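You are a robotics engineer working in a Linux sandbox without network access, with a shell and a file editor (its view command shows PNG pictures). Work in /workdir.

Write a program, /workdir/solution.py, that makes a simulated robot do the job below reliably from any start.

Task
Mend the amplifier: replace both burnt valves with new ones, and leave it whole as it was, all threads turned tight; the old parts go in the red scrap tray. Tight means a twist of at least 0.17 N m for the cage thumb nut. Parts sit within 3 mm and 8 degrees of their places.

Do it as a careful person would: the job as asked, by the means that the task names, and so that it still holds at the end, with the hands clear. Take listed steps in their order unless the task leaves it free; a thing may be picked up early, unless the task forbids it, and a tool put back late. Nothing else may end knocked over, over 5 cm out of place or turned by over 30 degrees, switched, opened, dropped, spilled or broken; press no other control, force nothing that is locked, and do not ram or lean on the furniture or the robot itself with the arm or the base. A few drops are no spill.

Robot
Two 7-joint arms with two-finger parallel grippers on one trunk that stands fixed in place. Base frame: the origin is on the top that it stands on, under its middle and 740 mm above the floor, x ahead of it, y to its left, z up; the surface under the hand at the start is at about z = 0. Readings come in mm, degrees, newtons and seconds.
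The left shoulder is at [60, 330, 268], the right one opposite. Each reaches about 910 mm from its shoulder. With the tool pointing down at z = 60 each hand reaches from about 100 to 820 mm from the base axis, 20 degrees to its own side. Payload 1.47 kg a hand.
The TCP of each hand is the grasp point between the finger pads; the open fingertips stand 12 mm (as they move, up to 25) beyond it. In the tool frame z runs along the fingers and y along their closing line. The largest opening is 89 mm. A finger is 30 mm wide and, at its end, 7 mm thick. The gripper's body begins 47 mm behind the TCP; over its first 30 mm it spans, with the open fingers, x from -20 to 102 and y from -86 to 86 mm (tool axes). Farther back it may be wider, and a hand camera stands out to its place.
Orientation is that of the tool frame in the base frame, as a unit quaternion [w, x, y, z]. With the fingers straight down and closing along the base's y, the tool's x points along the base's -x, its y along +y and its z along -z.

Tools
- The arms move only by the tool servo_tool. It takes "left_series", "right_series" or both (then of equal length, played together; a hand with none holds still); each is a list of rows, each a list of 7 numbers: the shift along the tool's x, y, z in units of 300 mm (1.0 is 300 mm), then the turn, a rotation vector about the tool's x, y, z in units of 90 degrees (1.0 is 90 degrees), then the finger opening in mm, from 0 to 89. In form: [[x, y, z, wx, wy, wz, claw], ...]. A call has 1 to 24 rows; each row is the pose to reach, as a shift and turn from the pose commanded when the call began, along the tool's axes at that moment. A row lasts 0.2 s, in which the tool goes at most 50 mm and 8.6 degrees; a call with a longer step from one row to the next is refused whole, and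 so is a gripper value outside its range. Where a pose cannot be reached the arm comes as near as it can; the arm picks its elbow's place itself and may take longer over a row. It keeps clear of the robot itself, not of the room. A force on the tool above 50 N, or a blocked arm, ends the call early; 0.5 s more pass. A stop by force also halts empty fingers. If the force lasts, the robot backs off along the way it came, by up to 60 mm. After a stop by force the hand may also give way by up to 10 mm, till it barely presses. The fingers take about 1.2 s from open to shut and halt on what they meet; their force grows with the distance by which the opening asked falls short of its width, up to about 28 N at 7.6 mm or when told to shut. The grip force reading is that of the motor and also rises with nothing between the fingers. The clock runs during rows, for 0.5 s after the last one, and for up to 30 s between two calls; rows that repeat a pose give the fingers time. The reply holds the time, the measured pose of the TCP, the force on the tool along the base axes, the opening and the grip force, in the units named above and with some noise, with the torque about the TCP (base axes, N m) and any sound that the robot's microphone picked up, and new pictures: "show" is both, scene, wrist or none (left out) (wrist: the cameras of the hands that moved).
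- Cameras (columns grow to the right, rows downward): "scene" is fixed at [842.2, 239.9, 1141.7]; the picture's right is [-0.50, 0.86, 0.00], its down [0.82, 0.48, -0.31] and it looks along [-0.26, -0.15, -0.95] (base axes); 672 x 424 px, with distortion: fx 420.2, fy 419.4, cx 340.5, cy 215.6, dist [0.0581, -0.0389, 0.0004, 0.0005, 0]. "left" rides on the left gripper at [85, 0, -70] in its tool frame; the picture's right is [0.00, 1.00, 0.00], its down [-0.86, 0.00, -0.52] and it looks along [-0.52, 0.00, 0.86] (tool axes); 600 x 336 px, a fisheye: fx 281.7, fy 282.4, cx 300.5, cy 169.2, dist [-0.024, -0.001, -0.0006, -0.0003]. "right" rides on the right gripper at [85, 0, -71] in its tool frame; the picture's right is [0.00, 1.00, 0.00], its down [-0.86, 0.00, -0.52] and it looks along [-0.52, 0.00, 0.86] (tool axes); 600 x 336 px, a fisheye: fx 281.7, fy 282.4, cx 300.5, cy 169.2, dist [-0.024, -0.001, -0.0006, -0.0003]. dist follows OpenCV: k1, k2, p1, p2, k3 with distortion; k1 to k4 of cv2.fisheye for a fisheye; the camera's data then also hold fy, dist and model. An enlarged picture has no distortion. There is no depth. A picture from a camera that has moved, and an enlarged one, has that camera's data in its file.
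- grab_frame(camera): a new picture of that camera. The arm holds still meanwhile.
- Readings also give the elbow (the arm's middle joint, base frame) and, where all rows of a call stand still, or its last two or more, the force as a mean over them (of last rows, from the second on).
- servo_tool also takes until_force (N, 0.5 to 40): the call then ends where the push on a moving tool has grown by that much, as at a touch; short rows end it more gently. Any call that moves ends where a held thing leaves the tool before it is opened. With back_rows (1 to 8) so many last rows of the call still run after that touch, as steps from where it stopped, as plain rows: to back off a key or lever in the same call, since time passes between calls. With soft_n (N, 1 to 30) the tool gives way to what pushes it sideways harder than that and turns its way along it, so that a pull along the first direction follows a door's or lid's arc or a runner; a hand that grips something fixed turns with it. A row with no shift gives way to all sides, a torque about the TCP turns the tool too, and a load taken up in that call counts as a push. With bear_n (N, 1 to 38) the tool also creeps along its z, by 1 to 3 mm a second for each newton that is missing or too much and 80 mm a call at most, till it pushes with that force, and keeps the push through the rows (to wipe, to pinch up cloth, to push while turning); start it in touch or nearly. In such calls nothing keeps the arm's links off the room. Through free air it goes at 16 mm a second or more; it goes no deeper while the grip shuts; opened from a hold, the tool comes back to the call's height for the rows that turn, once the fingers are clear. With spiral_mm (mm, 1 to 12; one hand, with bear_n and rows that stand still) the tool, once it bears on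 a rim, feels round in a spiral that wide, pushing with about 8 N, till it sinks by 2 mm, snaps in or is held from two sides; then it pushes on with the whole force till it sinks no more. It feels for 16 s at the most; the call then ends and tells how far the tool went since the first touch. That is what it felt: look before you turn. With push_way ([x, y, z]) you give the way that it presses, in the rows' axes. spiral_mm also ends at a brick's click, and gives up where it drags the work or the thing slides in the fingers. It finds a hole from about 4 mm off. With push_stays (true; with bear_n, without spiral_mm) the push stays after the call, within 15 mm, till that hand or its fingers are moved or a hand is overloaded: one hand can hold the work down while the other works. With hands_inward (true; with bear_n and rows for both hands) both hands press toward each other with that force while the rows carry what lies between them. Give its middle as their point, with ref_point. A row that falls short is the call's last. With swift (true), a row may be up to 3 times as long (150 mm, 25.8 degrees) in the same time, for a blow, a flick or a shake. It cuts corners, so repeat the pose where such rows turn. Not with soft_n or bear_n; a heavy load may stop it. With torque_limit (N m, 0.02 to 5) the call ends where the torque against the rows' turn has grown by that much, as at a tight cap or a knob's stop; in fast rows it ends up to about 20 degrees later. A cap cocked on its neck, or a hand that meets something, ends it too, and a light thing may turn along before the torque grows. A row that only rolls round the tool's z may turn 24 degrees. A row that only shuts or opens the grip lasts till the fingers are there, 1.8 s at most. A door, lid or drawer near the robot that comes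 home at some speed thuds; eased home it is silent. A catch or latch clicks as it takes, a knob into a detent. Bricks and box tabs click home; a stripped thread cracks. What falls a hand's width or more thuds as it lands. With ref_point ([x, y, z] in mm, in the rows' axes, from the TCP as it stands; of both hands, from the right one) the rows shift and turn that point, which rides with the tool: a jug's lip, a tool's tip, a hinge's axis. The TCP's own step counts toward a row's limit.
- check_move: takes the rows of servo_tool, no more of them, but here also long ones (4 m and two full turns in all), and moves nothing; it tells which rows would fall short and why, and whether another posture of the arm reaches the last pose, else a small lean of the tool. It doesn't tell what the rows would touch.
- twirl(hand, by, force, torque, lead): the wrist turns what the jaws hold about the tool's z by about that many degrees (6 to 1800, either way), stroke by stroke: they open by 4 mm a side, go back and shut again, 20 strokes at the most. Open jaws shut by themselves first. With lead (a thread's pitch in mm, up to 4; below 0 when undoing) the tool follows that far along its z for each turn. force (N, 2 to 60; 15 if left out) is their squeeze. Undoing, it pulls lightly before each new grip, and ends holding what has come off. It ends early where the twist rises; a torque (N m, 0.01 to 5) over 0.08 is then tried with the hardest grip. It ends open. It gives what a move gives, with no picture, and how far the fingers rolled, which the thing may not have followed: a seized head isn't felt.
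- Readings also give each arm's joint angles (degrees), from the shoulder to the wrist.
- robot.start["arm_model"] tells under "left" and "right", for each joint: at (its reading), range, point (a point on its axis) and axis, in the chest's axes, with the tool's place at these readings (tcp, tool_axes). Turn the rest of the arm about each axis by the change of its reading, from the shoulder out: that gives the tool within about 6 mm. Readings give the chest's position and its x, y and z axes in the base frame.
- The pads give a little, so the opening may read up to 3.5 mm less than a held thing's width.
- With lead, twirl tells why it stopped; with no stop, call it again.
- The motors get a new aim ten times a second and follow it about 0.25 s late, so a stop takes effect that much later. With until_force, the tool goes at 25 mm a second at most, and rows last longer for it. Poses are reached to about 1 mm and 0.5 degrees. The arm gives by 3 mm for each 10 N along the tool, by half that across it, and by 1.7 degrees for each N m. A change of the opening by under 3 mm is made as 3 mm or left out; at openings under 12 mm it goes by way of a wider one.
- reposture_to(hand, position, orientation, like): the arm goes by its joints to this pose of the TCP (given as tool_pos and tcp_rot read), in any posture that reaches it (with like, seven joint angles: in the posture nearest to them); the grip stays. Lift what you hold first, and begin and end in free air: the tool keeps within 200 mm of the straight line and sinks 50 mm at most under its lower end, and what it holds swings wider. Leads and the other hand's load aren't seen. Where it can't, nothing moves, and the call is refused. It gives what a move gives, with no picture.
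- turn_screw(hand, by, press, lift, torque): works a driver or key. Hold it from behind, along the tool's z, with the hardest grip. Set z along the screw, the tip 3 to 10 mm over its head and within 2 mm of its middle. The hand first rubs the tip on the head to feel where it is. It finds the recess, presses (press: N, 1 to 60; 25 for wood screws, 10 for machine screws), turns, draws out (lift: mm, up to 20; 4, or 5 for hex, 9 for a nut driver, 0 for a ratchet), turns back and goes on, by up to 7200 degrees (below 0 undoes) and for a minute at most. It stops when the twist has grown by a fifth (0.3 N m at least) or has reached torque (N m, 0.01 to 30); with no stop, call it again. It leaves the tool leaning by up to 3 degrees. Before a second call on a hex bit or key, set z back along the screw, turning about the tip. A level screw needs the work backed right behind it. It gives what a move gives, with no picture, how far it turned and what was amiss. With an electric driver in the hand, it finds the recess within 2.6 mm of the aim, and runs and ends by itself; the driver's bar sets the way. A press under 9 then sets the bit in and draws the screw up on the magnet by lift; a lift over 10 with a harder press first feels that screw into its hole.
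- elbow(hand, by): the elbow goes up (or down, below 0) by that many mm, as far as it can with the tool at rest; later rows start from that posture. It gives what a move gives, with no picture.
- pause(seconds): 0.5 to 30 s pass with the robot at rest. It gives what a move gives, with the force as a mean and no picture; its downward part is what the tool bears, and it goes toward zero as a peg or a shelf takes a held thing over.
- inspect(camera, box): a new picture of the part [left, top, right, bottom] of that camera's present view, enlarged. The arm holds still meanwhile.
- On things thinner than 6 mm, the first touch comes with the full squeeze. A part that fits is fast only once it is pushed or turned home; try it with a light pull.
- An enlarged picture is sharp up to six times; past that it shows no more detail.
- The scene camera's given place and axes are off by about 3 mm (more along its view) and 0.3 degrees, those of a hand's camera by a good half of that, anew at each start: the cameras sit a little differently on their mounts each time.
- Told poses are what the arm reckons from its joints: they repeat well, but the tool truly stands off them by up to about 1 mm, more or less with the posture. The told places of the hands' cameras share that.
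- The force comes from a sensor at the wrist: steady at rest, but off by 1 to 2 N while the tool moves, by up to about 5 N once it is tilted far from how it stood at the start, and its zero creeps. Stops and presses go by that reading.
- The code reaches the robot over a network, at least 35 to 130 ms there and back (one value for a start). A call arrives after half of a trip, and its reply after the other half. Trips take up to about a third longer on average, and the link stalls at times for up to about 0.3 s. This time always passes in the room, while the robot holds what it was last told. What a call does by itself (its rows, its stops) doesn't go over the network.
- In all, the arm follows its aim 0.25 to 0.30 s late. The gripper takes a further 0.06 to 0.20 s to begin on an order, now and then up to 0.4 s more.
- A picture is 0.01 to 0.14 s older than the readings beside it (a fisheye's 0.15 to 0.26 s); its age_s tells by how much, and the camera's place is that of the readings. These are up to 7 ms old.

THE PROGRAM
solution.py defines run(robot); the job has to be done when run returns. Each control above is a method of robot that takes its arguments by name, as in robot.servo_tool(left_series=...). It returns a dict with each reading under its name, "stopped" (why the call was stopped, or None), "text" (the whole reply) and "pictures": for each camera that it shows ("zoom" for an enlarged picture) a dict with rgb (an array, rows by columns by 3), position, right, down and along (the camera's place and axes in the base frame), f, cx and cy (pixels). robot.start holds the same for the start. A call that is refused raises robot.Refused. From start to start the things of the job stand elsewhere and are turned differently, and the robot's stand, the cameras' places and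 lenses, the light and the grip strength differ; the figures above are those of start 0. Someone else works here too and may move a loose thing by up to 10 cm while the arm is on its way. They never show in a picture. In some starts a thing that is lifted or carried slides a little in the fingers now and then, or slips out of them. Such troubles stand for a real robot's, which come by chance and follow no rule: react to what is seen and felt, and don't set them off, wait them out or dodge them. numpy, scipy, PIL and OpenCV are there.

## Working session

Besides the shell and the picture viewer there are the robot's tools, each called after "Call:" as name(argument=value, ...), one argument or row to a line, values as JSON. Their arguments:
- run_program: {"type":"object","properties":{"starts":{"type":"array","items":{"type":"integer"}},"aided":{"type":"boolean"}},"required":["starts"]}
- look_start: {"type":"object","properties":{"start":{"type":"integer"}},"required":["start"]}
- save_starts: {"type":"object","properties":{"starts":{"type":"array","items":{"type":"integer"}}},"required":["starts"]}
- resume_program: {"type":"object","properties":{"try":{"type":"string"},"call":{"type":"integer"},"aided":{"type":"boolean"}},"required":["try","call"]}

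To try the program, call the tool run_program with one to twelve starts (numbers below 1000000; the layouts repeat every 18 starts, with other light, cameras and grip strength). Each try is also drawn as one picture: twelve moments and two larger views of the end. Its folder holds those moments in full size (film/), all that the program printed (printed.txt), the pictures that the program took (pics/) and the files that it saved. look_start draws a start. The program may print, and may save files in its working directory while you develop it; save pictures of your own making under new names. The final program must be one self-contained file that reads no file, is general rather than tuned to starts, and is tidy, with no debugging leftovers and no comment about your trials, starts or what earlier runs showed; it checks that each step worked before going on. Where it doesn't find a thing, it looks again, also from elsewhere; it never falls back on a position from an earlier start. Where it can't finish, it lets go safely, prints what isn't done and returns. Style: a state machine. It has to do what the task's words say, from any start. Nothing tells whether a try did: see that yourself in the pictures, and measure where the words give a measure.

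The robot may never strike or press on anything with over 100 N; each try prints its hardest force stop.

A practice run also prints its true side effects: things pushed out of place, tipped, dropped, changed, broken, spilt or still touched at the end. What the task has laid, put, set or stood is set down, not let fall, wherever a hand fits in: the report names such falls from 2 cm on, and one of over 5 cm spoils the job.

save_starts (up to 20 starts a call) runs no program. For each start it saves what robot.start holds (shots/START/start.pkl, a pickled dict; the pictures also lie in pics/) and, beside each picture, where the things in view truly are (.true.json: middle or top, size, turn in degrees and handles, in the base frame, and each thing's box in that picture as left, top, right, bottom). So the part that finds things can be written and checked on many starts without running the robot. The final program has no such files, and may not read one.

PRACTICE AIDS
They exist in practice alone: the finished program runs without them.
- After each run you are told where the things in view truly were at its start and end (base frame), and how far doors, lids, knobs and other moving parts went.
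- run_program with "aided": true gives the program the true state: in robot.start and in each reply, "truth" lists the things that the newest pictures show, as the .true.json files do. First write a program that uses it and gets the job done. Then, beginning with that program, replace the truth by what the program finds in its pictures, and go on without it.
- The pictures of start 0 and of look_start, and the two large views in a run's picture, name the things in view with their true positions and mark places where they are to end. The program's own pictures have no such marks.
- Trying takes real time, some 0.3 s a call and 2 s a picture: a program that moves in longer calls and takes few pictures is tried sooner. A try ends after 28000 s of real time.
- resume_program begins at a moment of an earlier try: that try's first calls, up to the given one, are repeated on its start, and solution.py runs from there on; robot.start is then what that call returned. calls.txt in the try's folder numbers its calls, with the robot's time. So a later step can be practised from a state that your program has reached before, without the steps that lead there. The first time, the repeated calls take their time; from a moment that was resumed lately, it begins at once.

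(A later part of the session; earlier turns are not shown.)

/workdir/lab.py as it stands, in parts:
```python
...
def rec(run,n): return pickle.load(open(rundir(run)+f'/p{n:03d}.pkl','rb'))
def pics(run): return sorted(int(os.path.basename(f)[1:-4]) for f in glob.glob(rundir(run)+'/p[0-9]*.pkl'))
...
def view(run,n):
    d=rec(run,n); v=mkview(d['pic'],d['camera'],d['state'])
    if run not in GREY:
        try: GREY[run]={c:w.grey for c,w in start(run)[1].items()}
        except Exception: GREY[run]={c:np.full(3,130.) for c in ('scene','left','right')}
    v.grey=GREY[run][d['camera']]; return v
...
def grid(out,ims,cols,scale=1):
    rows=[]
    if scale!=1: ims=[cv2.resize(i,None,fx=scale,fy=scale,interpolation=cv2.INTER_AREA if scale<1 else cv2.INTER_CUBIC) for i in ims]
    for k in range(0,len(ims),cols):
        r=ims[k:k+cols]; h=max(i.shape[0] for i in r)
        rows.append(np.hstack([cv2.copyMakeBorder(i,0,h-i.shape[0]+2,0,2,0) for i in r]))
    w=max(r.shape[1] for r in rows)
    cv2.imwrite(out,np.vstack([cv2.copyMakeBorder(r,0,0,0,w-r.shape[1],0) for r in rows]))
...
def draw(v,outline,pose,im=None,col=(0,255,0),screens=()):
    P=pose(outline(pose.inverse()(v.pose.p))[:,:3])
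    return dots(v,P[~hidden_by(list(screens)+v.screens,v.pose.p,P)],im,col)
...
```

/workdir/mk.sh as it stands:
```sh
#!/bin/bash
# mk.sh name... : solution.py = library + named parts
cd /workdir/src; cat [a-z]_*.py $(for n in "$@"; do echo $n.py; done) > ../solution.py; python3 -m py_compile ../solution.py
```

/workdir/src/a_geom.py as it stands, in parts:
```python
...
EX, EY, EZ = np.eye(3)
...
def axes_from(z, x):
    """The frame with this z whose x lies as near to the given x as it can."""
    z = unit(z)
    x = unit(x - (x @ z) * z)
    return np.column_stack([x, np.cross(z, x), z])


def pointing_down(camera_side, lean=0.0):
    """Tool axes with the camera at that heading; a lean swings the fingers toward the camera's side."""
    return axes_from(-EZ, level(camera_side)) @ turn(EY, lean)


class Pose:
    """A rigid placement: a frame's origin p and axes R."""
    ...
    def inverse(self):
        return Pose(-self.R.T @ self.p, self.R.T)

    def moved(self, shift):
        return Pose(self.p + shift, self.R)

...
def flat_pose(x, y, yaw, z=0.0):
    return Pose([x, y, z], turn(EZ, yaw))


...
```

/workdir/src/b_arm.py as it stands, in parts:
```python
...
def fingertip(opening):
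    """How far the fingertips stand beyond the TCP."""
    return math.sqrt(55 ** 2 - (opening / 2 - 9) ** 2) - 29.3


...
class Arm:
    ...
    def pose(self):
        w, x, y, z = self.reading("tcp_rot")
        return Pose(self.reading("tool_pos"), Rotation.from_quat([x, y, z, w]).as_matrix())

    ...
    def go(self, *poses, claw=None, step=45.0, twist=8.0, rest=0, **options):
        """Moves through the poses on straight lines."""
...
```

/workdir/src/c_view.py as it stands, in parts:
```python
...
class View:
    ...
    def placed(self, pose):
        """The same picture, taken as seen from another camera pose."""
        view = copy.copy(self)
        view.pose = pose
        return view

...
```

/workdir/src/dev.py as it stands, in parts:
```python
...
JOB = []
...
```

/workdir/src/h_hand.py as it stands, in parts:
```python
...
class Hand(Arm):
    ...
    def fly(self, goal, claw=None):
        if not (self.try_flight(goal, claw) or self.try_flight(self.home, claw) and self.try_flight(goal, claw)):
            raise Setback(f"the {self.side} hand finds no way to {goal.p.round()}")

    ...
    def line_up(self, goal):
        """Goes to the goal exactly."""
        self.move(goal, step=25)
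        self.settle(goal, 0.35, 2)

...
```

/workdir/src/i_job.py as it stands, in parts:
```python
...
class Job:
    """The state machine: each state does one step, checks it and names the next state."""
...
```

View /workdir/runs/013_start3/film.png

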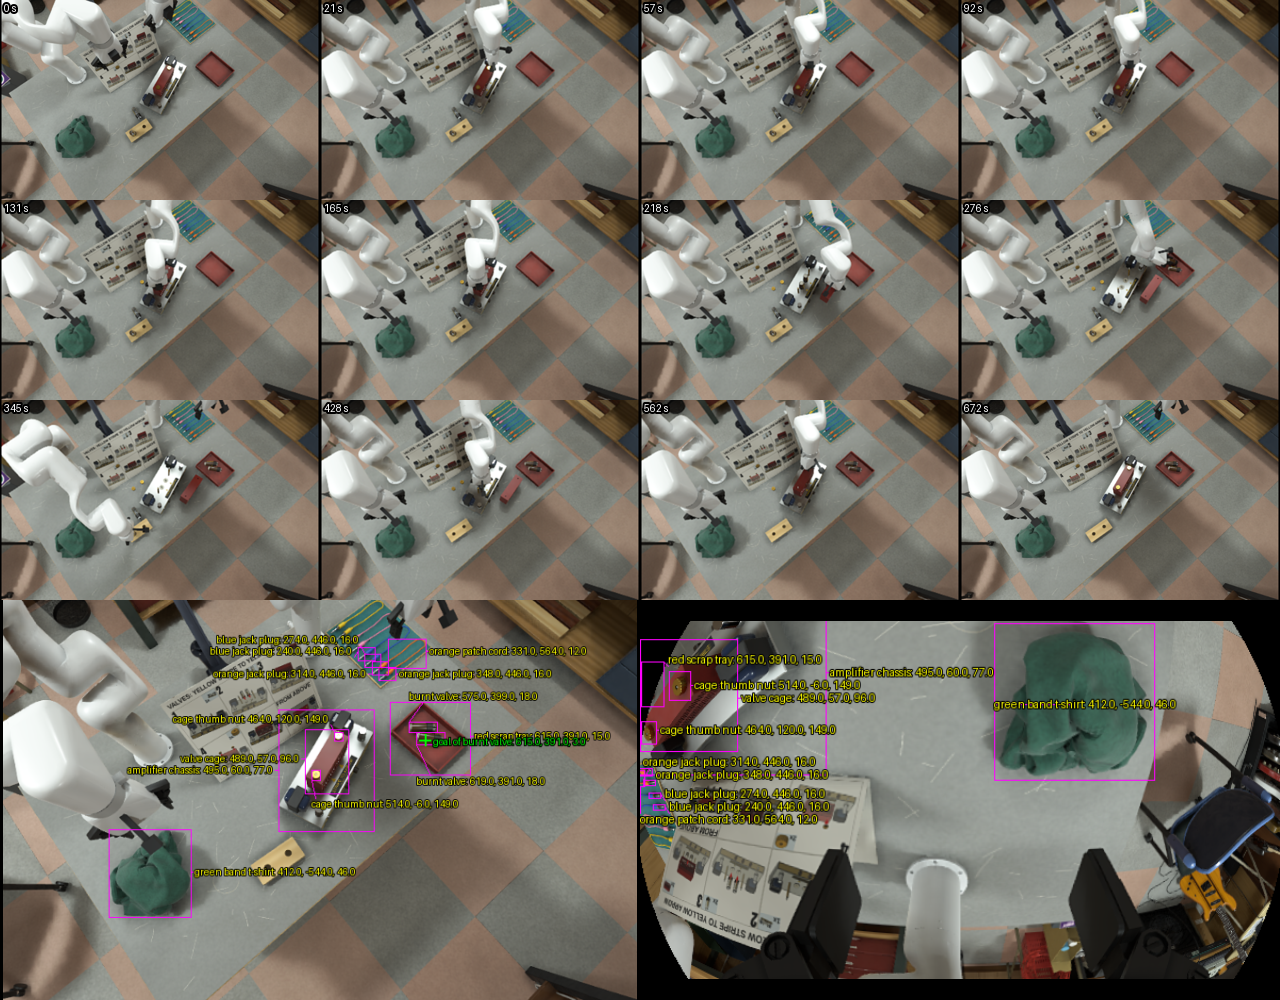

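```bash
cd /workdir; cat > tt.sh <<'E'
#!/bin/bash
# tt.sh run from to : calls of a trace
awk -v a=$2 -v b=$3 '/^#/{n=substr($1,2)+0} n>=a&&n<=b' runs/$1*/trace.txt | grep -v "truth" | sed "s/ servo / /; s/'fitted'/F/g; s/'missing'/?/g; s/'loose'/L/g; s/'scrapped'/S/g; s/'mended'/M/g; s/stopped in row/STOP/; s/(left hand)//; s/(right hand)//" | cut -c1-${4:-330}
E
cat > ts.sh <<'E'
#!/bin/bash
# ts.sh run [pattern] : states and fits of a trace
cat runs/$1*/printed.txt; grep -v "^#\|truth" runs/$1*/trace.txt | grep "${2:-.}" | cut -c1-170 | sed "s/'fitted'/F/g; s/'missing'/?/g; s/'loose'/L/g; s/'scrapped'/S/g; s/'mended'/M/g"
E
chmod +x tt.sh ts.sh; ./tt.sh 013 172 178; ./tt.sh 013 200 206;  ./tt.sh 013 213 217; ./tt.sh 013 231 237; ./tt.sh 013 252 282; ./tt.sh 013 319 326
```

```text
#172 t=360.7 (3r) r[3] [479.7,78.0,134.1] F[-0.1,-0.2,-0.6] T[0.05,-0.02,-0.01] op 28.8/27.7 j7 -30.6
#173 t=361.5 (2r) r[1] [479.1,79.4,135.8] F[0.2,-0.2,-0.6] T[0.06,0.02,-0.01] op 28.8/27.9 j7 -30.5
#174 t=362.3 (2r) r[1] [479.3,79.3,136.0] F[0.1,-0.2,-0.6] T[0.05,0.01,-0.01] op 28.8/28.0 j7 -30.5
#175 t=363.8 (3r) r[5] [479.2,79.1,127.5] F[-0.6,-0.8,-0.5] T[0.07,0.0,-0.02] op 28.8/27.9 j7 -30.4 until_force=3 STOP 4 : FORCE
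#176 t=367.0 (9r) r[2] [479.9,81.6,115.7] F[-0.2,-0.7,0.2] T[0.08,0.03,-0.03] op 28.8/27.7 j7 -30.1 bear_n=30 spiral_mm=3 the right tool went since the first touch: [0.5, 2.3, -9.9] heard: snap STOP 2 : it sank and bears again, or is held from two sides; the commanded pose is now the measured one
#177 t=368.2 (2r) r[1] [479.9,81.7,115.6] F[0.2,-0.2,-0.3] T[0.06,0.03,-0.02] op 40.4/0.2 j7 -30.1
#178 t=369.8 (3r) r[4] [480.0,78.9,191.0] F[0.0,-0.5,-0.5] T[0.08,0.0,-0.02] op 40.4/0.1 j7 -30.9
== fetch_lying (call 178) real 761s [L, L, L, S, S, M, L]
#200 t=402.1 (1r) l[1] [511.3,-62.6,324.5] F[0.3,-0.2,-0.5] T[-0.03,0.05,-0.05] op 42.4/0.1 j7 83.3
#201 t=403.1 (2r) l[1] [511.6,-62.3,323.6] F[0.3,-0.5,-0.3] T[0.0,0.04,-0.05] op 42.4/0.0 j7 82.7
#202 t=406.1 (5r) l[12] [503.7,-104.7,288.8] F[0.4,-0.3,-0.1] T[0.02,0.04,-0.07] op 42.4/0.1 j7 81.2 until_force=5
#203 t=407.0 (2r) l[1] [504.9,-104.9,290.2] F[0.2,-0.4,-0.4] T[0.0,0.03,-0.05] op 42.4/0.1 j7 82.2
#204 t=408.4 (3r) l[1] [504.6,-104.9,290.4] F[-0.3,0.1,-0.4] T[-0.03,0.05,-0.04] op 28.8/27.9 j7 82.5
#205 t=409.6 (3r) r[1] [499.5,-152.8,268.6] F[-0.1,-0.9,0.0] T[0.1,-0.02,-0.01] op 55.2/0.0 j7 82.1
#206 t=410.8 (3r) r[3] [509.7,-198.7,320.0] F[-0.1,-0.7,0.0] T[0.08,-0.03,-0.01] op 55.2/0.1 j7 83.1
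#213 t=421.9 (3r) l[3] [496.3,33.3,135.3] F[0.3,-0.2,-0.3] T[0.04,0.05,-0.01] op 28.8/28.0 j7 -4.4
#214 t=422.8 (2r) l[1] [495.6,34.6,135.6] F[0.3,-0.2,-0.5] T[0.03,0.05,-0.01] op 28.8/27.9 j7 -5.0
#215 t=423.6 (2r) l[1] [495.4,34.4,135.3] F[0.3,-0.3,-0.6] T[0.05,0.05,0.0] op 28.8/27.3 j7 -4.4
#216 t=424.9 (3r) l[5] [496.4,33.9,127.9] F[-0.2,-0.1,-0.3] T[0.02,0.05,-0.01] op 28.8/28.3 j7 -4.7 until_force=3 STOP 4 : FORCE
#217 t=428.1 (9r) l[2] [499.4,32.6,116.3] F[0.0,0.7,0.0] T[0.03,0.0,0.0] op 28.8/27.7 j7 -5.1 bear_n=30 spiral_mm=3 the left tool went since the first touch: [2.4, -1.1, -10.5] heard: snap STOP 2 : it sank and bears again, or is held from two sides; the commanded pose is now the measured one
#231 t=446.6 (2r) l[1] [488.9,58.1,252.9] F[0.2,-0.2,-2.3] T[0.05,0.04,-0.01] op 52.0/28.6 j7 -37.6
#232 t=451.3 (10r) l[20] [488.7,57.9,153.1] F[0.5,0.2,-2.1] T[-0.01,0.07,0.0] op 52.0/28.3 j7 -38.8 until_force=5
#233 t=452.1 (2r) l[1] [488.6,57.8,151.3] F[0.3,-0.1,-2.2] T[0.04,0.05,0.0] op 52.0/27.4 j7 -38.8
#234 t=452.9 (2r) l[1] [489.3,57.2,150.6] F[0.3,0.0,-2.1] T[0.02,0.05,-0.01] op 52.0/27.8 j7 -38.3
#235 t=453.7 (2r) l[1] [489.4,57.2,152.2] F[0.1,0.1,-2.3] T[0.01,0.02,-0.01] op 52.0/27.6 j7 -38.8
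#236 t=455.3 (4r) l[4] [489.2,57.2,135.5] F[0.4,-0.2,-2.0] T[0.04,0.07,-0.01] op 52.0/28.1 j7 -39.1 until_force=3 STOP 4 : FORCE
#237 t=456.8 (3r) l[1] [489.3,57.2,135.7] F[0.3,0.0,-0.2] T[0.01,0.05,0.0] op 71.5/0.1 j7 -39.1
#252 t=475.7 (1r) inspe left
     fit fit_nut stud_outline sup 0.92 seen 1.00 moved [0.4, -0.4, -0.0] 0.0deg -> [463.7,120.3,142.5] yaw 111.6 z[-0.0,0.0,1.0]
#253 t=477.0 (3r) l[2] [462.5,121.6,188.7] F[0.4,0.0,-0.5] T[0.01,0.06,-0.01] op 24.0/27.2 j7 168.5
#254 t=477.8 (2r) l[1] [462.5,121.6,188.3] F[0.4,-0.1,-0.5] T[0.02,0.06,0.0] op 24.0/27.7 j7 168.0
#255 t=478.7 (2r) l[1] [463.1,121.5,187.9] F[0.2,0.0,-0.7] T[0.02,0.03,-0.01] op 24.0/27.9 j7 168.4
#256 t=480.1 (5r) l[4] [464.1,120.3,176.9] F[0.7,0.2,0.3] T[0.0,0.08,-0.01] op 23.2/27.9 j7 168.3 until_force=3 STOP 4 : FORCE
#257 t=481.0 (3r) l[1] [464.1,120.3,176.9] F[3.0,-1.6,-0.9] T[-0.01,0.07,0.0] op 23.2/27.5 j7 168.3
#258 t=484.6 (15r) l[15] [463.8,120.8,175.9] F[3.5,-1.9,-1.5] T[-0.09,0.13,0.02] op 23.2/28.0 j7 -170.0 torque_limit=0.24
#259 t=488.8 (8r) l[16] [463.4,121.3,176.2] F[0.8,0.0,-0.1] T[0.01,0.1,-0.01] op 32.4/0.1 j7 168.4
#260 t=490.0 (3r) l[1] [463.3,121.0,176.4] F[-0.4,-0.8,0.0] T[0.0,0.09,0.0] op 24.8/27.5 j7 168.4
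#261 t=493.8 (14r) l[15] [463.4,120.9,175.1] F[-0.8,-0.5,-0.1] T[-0.13,0.17,-0.02] op 24.8/28.0 j7 -170.0 torque_limit=0.24
#262 t=498.0 (7r) l[16] [464.0,121.3,174.6] F[0.5,0.1,-0.3] T[0.0,0.08,-0.02] op 32.9/0.0 j7 168.5
#263 t=499.4 (5r) l[1] [463.2,121.0,175.9] F[-1.4,-2.0,0.2] T[0.0,0.09,-0.03] op 23.2/28.1 j7 168.4
#264 t=503.0 (16r) l[15] [463.2,120.9,174.6] F[-1.0,-2.5,0.2] T[-0.17,0.19,0.01] op 23.2/27.4 j7 -170.2 torque_limit=0.24
#265 t=507.3 (9r) l[16] [463.3,121.2,174.6] F[0.6,0.1,-0.5] T[0.0,0.1,-0.02] op 32.4/0.1 j7 168.6
#266 t=508.5 (4r) l[1] [462.9,121.1,174.6] F[-1.4,-1.9,0.0] T[0.0,0.1,-0.02] op 24.8/27.5 j7 168.4
#267 t=513.9 (22r) l[24] [463.7,120.5,174.1] F[3.7,-1.9,-0.2] T[-0.15,0.18,0.01] op 24.8/28.0 j7 -21.0 torque_limit=0.24
#268 t=518.3 (18r) l[19] [463.0,121.0,173.4] F[-1.3,-2.0,0.1] T[-0.19,0.19,0.01] op 24.8/27.7 j7 -170.3 torque_limit=0.24
#269 t=522.5 (9r) l[16] [463.2,121.1,172.9] F[0.5,-0.2,-0.3] T[0.05,0.07,-0.01] op 32.9/0.1 j7 168.4
#270 t=523.9 (5r) l[1] [463.0,121.1,172.9] F[-0.1,-1.3,-0.1] T[0.03,0.09,-0.02] op 23.2/27.3 j7 168.2
#271 t=529.4 (26r) l[24] [463.7,120.4,172.8] F[3.5,-1.9,-0.4] T[-0.18,0.16,0.02] op 23.2/28.5 j7 -20.6 torque_limit=0.24
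#272 t=533.8 (21r) l[19] [463.1,121.2,172.3] F[-1.3,-2.2,0.0] T[-0.11,0.22,0.01] op 23.2/28.2 j7 -170.4 torque_limit=0.24
#273 t=538.1 (9r) l[16] [463.8,120.9,172.5] F[0.5,-0.2,-0.4] T[0.04,0.07,0.0] op 32.4/0.1 j7 168.7
#274 t=539.3 (4r) l[1] [463.6,120.5,172.3] F[0.3,-0.4,-0.3] T[0.02,0.09,0.0] op 24.8/27.8 j7 168.7
#275 t=545.5 (26r) l[24] [463.4,121.1,171.5] F[1.5,0.1,-0.3] T[-0.12,0.2,-0.03] op 24.8/28.0 j7 -20.4 torque_limit=0.24
#276 t=549.9 (18r) l[19] [463.4,121.0,171.4] F[1.0,-0.1,-0.3] T[0.06,0.08,-0.01] op 24.8/28.8 j7 -169.8 torque_limit=0.24
#277 t=554.9 (10r) l[16] [463.6,121.5,171.3] F[0.6,-0.2,-0.4] T[0.05,0.1,-0.01] op 32.9/0.0 j7 168.1
#278 t=556.3 (5r) l[1] [463.3,121.1,171.3] F[-0.5,-1.4,-0.1] T[-0.02,0.12,-0.03] op 23.2/28.3 j7 168.0
#279 t=560.8 (20r) l[24] [463.6,120.7,170.9] F[0.4,0.1,-0.3] T[0.07,0.04,-0.28] op 23.2/27.8 j7 27.4 torque_limit=0.24 STOP 20 : the torque grew by the amount asked; the commanded pose is now the measured one
#280 t=562.0 (5r) l[3] [463.7,120.7,171.0] F[0.0,-0.2,-0.3] T[-0.02,0.03,-0.17] op 23.2/27.4 j7 27.6
#281 t=563.2 (4r) l[1] [463.7,120.8,170.9] F[0.6,-0.1,-0.4] T[0.02,0.09,0.0] op 32.4/0.1 j7 28.1
#282 t=564.1 (1r) l[1] [463.0,121.0,216.4] F[0.7,-0.1,0.0] T[0.03,0.08,-0.01] op 32.4/0.0 j7 27.5
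== fetch_part (call 282) real 1280s [M, L, M, S, S, M, M]
#319 t=650.0 (26r) l[24] [513.7,-6.1,170.8] F[6.0,-2.7,-0.2] T[-0.18,0.1,0.01] op 24.8/28.2 j7 -19.2 torque_limit=0.24
#320 t=654.4 (21r) l[19] [512.5,-5.0,170.2] F[0.2,1.2,-0.1] T[-0.13,0.16,-0.03] op 24.8/27.9 j7 -159.6 torque_limit=0.24
#321 t=658.8 (11r) l[16] [512.4,-5.0,170.8] F[0.6,0.2,-0.3] T[-0.02,0.1,-0.01] op 32.9/0.0 j7 163.0
#322 t=660.2 (5r) l[1] [512.7,-4.7,170.6] F[1.4,0.5,-0.2] T[0.01,0.07,-0.03] op 23.2/28.0 j7 162.9
#323 t=664.9 (22r) l[24] [513.5,-5.6,170.2] F[1.3,1.5,-0.1] T[0.07,0.06,-0.29] op 23.2/27.9 j7 17.7 torque_limit=0.24 STOP 21 : the torque grew by the amount asked; the commanded pose is now the measured one
#324 t=666.1 (6r) l[3] [513.5,-5.6,170.2] F[-0.2,1.0,0.2] T[0.16,0.07,-0.25] op 23.2/28.3 j7 18.0
#325 t=667.1 (4r) l[1] [513.6,-5.6,170.2] F[0.8,0.1,-0.2] T[0.01,0.11,-0.01] op 32.4/0.0 j7 18.1
#326 t=667.9 (2r) l[1] [512.4,-4.4,214.7] F[1.1,0.3,-0.6] T[-0.02,0.16,-0.01] op 32.4/0.1 j7 17.4
== finish (call 326) real 1630s [M, M, M, S, S, M, M]
```

```bash
cd /workdir
cat > src/e8.py <<'E'
def run(robot):
    job = Job(robot); JOB[:] = [job]; L = job.left
    c = [t for t in job.link.latest['truth'] if t['name'] == 'valve cage'][0]
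    A = flat_pose(*c['centre'][:2], c['yaw'])
    L.fly(A * Pose((0, 125, 330), pointing_down(180)), 38)
    tip = fingertip(38)
    L.go(A * Pose((0, 125, 100), pointing_down(180)))
    for depth in (2, 5, 9, 14, 20, 28):
        g = A * Pose((0, 75 + 19 + 7 + 14, 50 - depth + tip), pointing_down(180))
        L.line_up(g)
        L.go(L.aim.moved(-20 * A.R[:, 1]), step=2, until_force=4)
        q = A.inverse()(L.pose.p)
        print('depth', round(50 + tip - q[2], 1), 'thickness', round(q[1] - 75 - L.opening / 2, 1), L.force, L.opening)
        L.go(g)
    L.go(L.aim.moved(EZ * 100))
    L.go(A * Pose((0, 140, 45), pointing_down(180))); L.go(L.aim.moved(-30 * EZ), step=2, until_force=4); print('tip', L.pose.p[2], tip, L.opening)
    L.go(L.aim.moved(EZ * 100))
E
./mk.sh dev e8
cat > t11.py <<'E'
from lab import *
import lab
def cview(run,n):
    d=rec(run,n); v=view(run,n); return v.placed(v.pose.moved(v.tool.R@d['error'][d['camera']])) if d['camera']!='scene' else v
if __name__=='__main__':
  ims=[]; run='013_start3'
  for n in (99,116,168,209):
    n=min(pics(run),key=lambda k:abs(k-n)); v=cview(run,n); v.screens=[]
    H=v.tool*Pose((0,0,32),axes_from(-EZ,EX)); ims.append(draw(v,valve_outline,H)); print(n)
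  grid('v/a.png',ims,2,1.5)
E
python3 t11.py
```

```text
99
116
168
209
```

View /workdir/v/a.png

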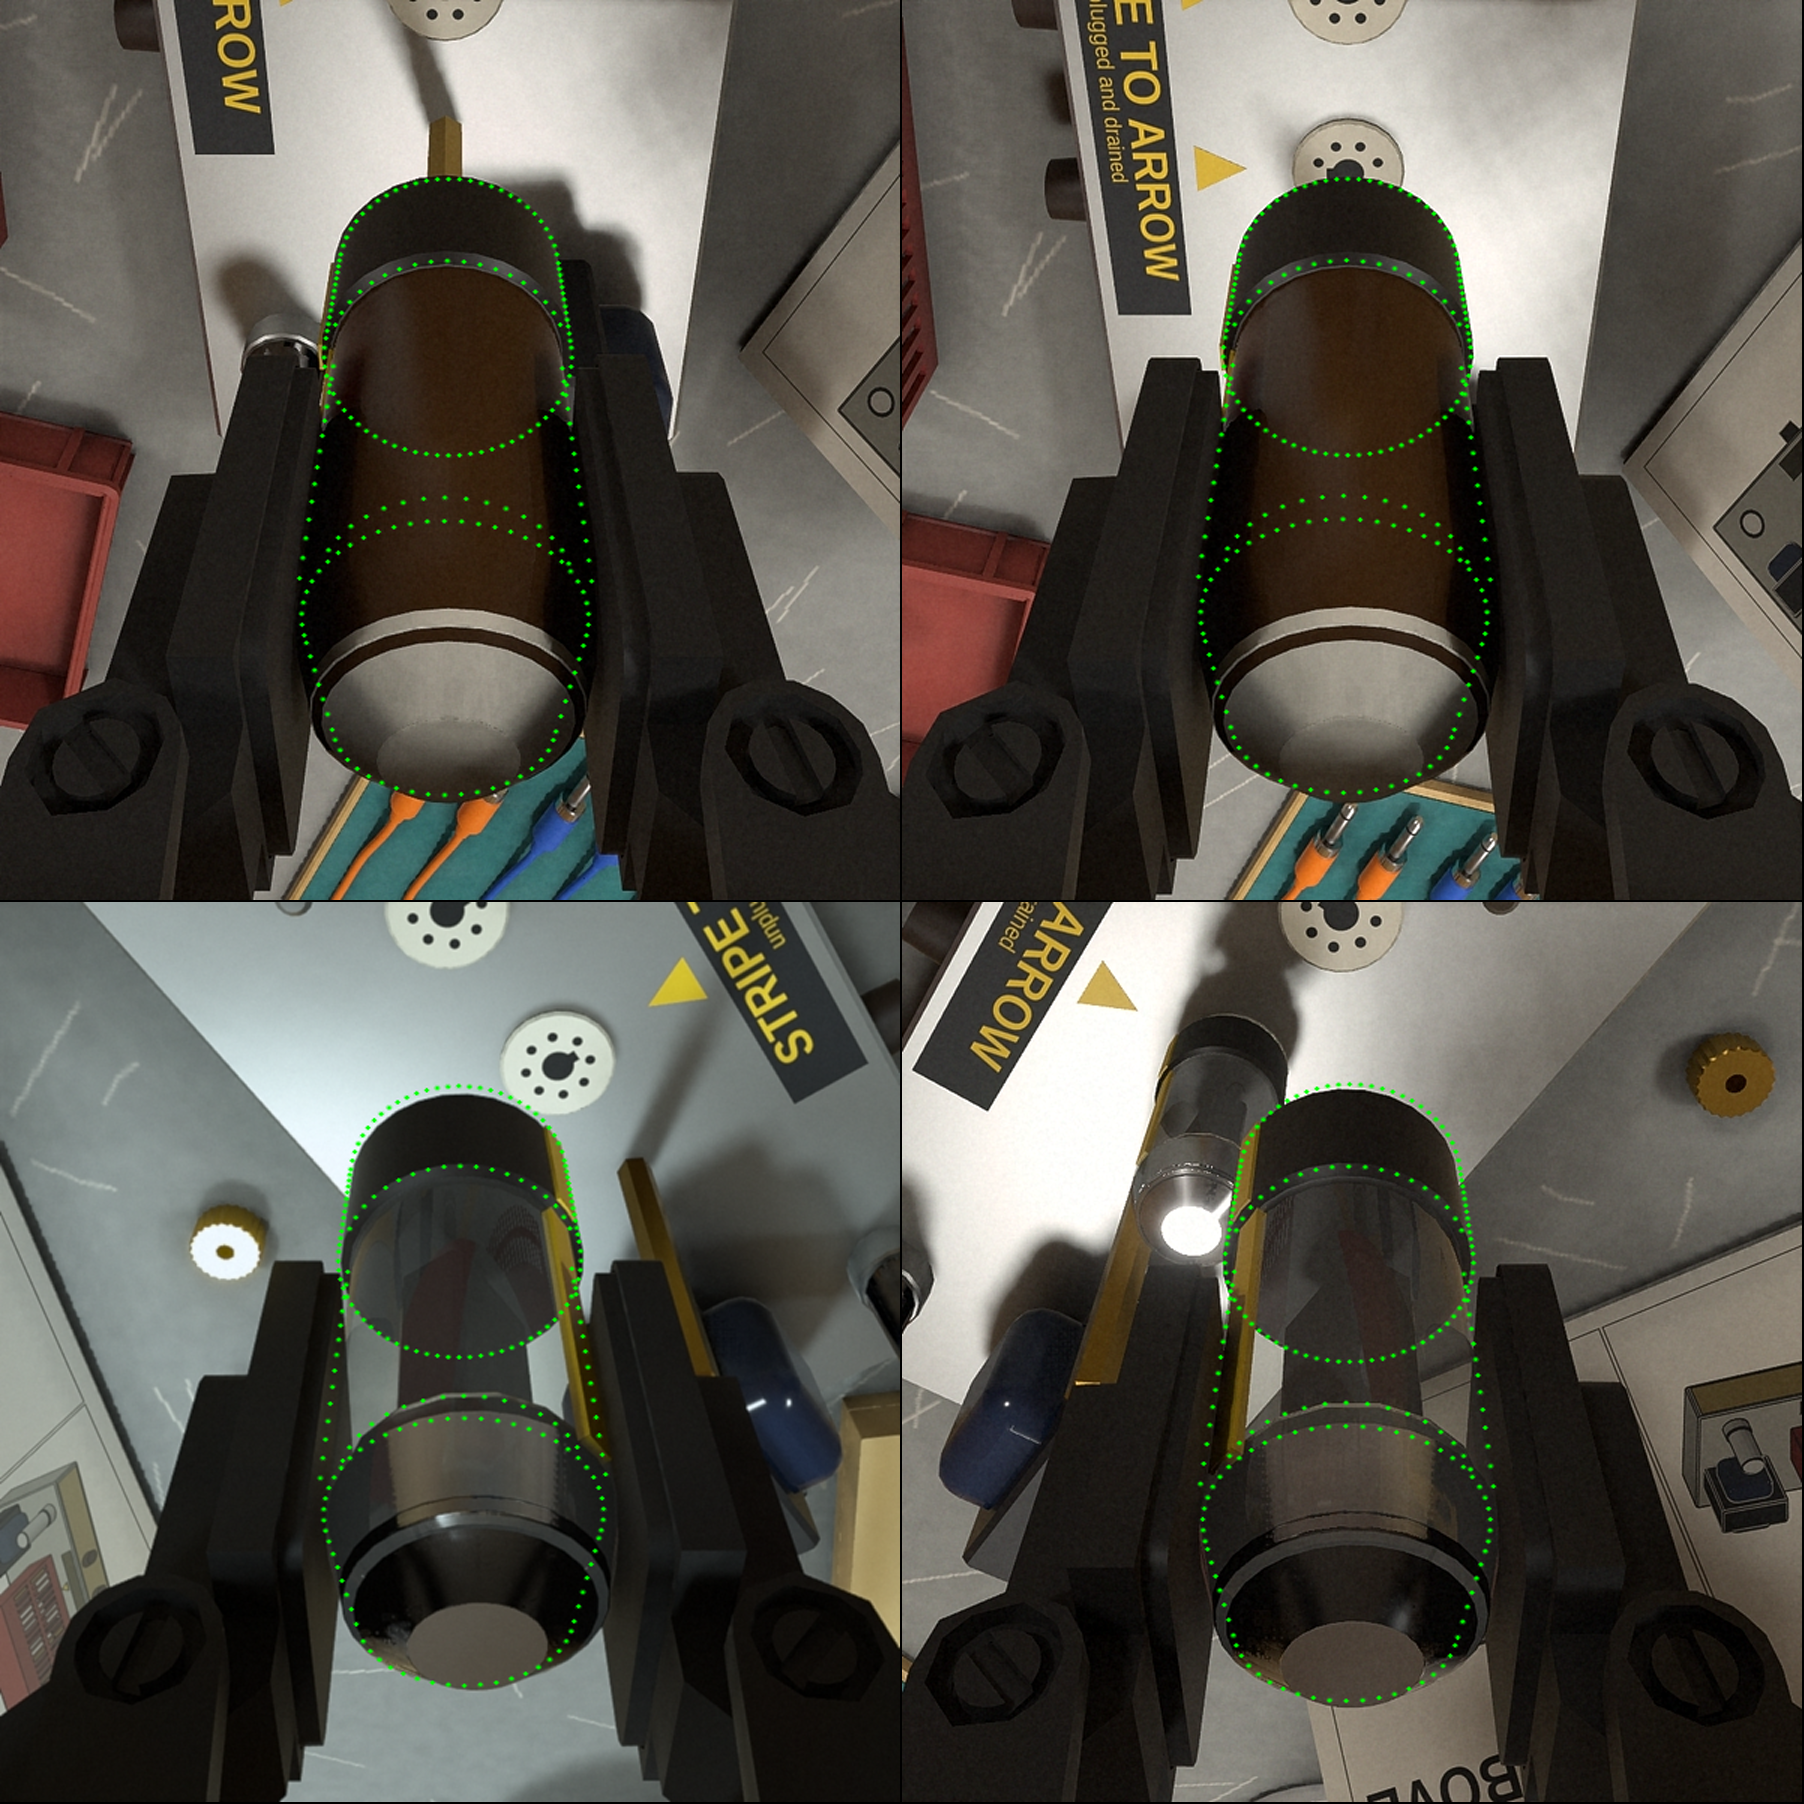

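Call:
run_program(
  starts=[17],
  aided=true,
)

```text
start 17: the program ran to its end; ended at 42 s after 34 calls; force stops 0; side effects: none; picture: runs/014_start17/film.png
truly, at the start (base frame, mm): amplifier chassis middle [658.0, 166.0, 77.0], turned 92.0 degrees; valve cage middle [651.0, 166.0, 96.0], turned 92.0 degrees; new valve middle [578.0, -137.0, 15.0], turned -7.0 degrees; new valve middle [690.0, -87.0, 15.0], turned -8.0 degrees; cage thumb nut middle [653.0, 98.0, 149.0], turned 92.0 degrees; cage thumb nut middle [649.0, 234.0, 149.0], turned 92.0 degrees; burnt valve middle [652.0, 140.0, 84.0], turned 92.0 degrees; burnt valve middle [650.0, 192.0, 84.0], turned 92.0 degrees; red scrap tray top [674.0, 464.0, 3.0], turned 98.0 degrees; amplifier leaflet middle [278.0, 229.0, 133.0], turned 96.0 degrees; green band t-shirt middle [461.0, -444.0, 46.0], its own corners (two of the hem, then the upper outer ends) [[363.0, -401.0, 2.0], [395.0, -420.0, 1.0], [365.0, -484.0, 30.0], [365.0, -469.0, 4.0]], the middle of its top edge [520.0, -465.0, 79.0], 13% lying open; orange jack plug middle [398.0, 546.0, 16.0], turned 1.0 degrees; orange jack plug middle [364.0, 546.0, 16.0], turned 0.0 degrees; blue jack plug middle [324.0, 546.0, 16.0], turned 178.0 degrees; blue jack plug middle [290.0, 546.0, 16.0], turned 1.0 degrees; pink jack plug middle [250.0, 546.0, 16.0], turned 178.0 degrees
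truly, at the end (base frame, mm): amplifier chassis middle [658.0, 166.0, 77.0], turned 92.0 degrees; valve cage middle [651.0, 166.0, 96.0], turned 92.0 degrees; new valve middle [578.0, -137.0, 15.0], turned -7.0 degrees; new valve middle [690.0, -87.0, 15.0], turned -8.0 degrees; cage thumb nut middle [653.0, 98.0, 149.0], turned 92.0 degrees; cage thumb nut middle [649.0, 234.0, 149.0], turned 92.0 degrees; burnt valve middle [652.0, 140.0, 84.0], turned 92.0 degrees; burnt valve middle [650.0, 192.0, 84.0], turned 92.0 degrees; red scrap tray top [674.0, 464.0, 3.0], turned 98.0 degrees; amplifier leaflet middle [278.0, 229.0, 133.0], turned 96.0 degrees; valve block middle [630.0, -130.0, 12.0], turned 90.0 degrees; green band t-shirt middle [461.0, -444.0, 46.0], its own corners (two of the hem, then the upper outer ends) [[363.0, -401.0, 2.0], [395.0, -420.0, 1.0], [365.0, -484.0, 30.0], [365.0, -469.0, 4.0]], the middle of its top edge [520.0, -465.0, 79.0], 13% lying open; red scrap tray middle [674.0, 464.0, 15.0], turned 98.0 degrees; orange jack plug middle [398.0, 546.0, 16.0], turned 1.0 degrees; orange jack plug middle [364.0, 546.0, 16.0], turned 0.0 degrees; blue jack plug middle [324.0, 546.0, 16.0], turned 178.0 degrees
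depth 2.1 thickness 1.8 [-1.4  1.1  1.5] 37.5
depth 6.1 thickness 3.0 [-2.5  0.2 -1.1] 37.2
depth 9.0 thickness 11.6 [-1.9  0.5  0.8] 37.2
depth 14.5 thickness 13.7 [-1.6 -0.2  0.4] 37.2
depth 20.6 thickness 13.7 [-0.9  0.1  0.2] 37.2
depth 27.5 thickness 13.8 [-1.4  0.   0.5] 37.2
tip 24.6 24.783269131959837 37.5
```

```bash
cd /workdir; grep until runs/014_start17/trace.txt | cut -c1-200; python3 - <<'E'
from lab import *
v=view('012_start50',11); grid('v/a.png',[v.rgb[:,:,::-1].copy(), view('010_start17',115).rgb[:,:,::-1].copy(), view('013_start3',pics('013_start3')[-1]).rgb[:,:,::-1].copy()],3)
print(pics('013_start3'))
E
```

```text
#6 t=9.3 (6r) servo l[10] [555.5,162.2,72.7] F[-1.4,1.1,1.5] T[-0.03,0.01,0.0] op 37.5/0.1 j7 -85.8 until_force=4
#11 t=15.2 (5r) servo l[10] [554.4,163.0,68.7] F[-2.5,0.2,-1.1] T[0.02,0.06,-0.03] op 37.2/0.0 j7 -85.7 until_force=4
#16 t=20.6 (3r) servo l[10] [545.8,162.9,65.8] F[-1.9,0.5,0.8] T[0.0,0.05,0.03] op 37.2/0.1 j7 -85.7 until_force=4 stopped in row 8 (left hand): FORCE
#21 t=25.8 (5r) servo l[10] [543.8,162.5,60.3] F[-1.6,-0.2,0.4] T[0.02,0.03,0.0] op 37.2/0.0 j7 -86.3 until_force=4 stopped in row 7 (left hand): FORCE
#26 t=30.9 (5r) servo l[10] [543.8,161.6,54.2] F[-0.9,0.1,0.2] T[0.01,0.0,0.0] op 37.2/0.0 j7 -85.9 until_force=4 stopped in row 6 (left hand): FORCE
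#29 t=34.5 (4r) servo l[10] [543.7,162.3,47.3] F[-1.4,0.0,0.5] T[-0.01,0.01,0.01] op 37.2/0.1 j7 -86.3 until_force=4 stopped in row 6 (left hand): FORCE
#33 t=40.8 (5r) servo l[15] [510.9,161.6,24.6] F[0.0,0.2,0.7] T[-0.04,0.03,0.0] op 37.5/0.3 j7 -85.5 until_force=4 stopped in row 12 (left hand): FORCE
[2, 5, 7, 8, 10, 12, 14, 16, 18, 39, 46, 68, 75, 83, 90, 99, 101, 108, 110, 116, 118, 125, 128, 130, 132, 134, 136, 138, 140, 142, 144, 146, 148, 150, 153, 155, 157, 168, 171, 180, 190, 193, 195, 197, 209, 212, 221, 230, 240, 251, 252, 284, 295, 296]
```

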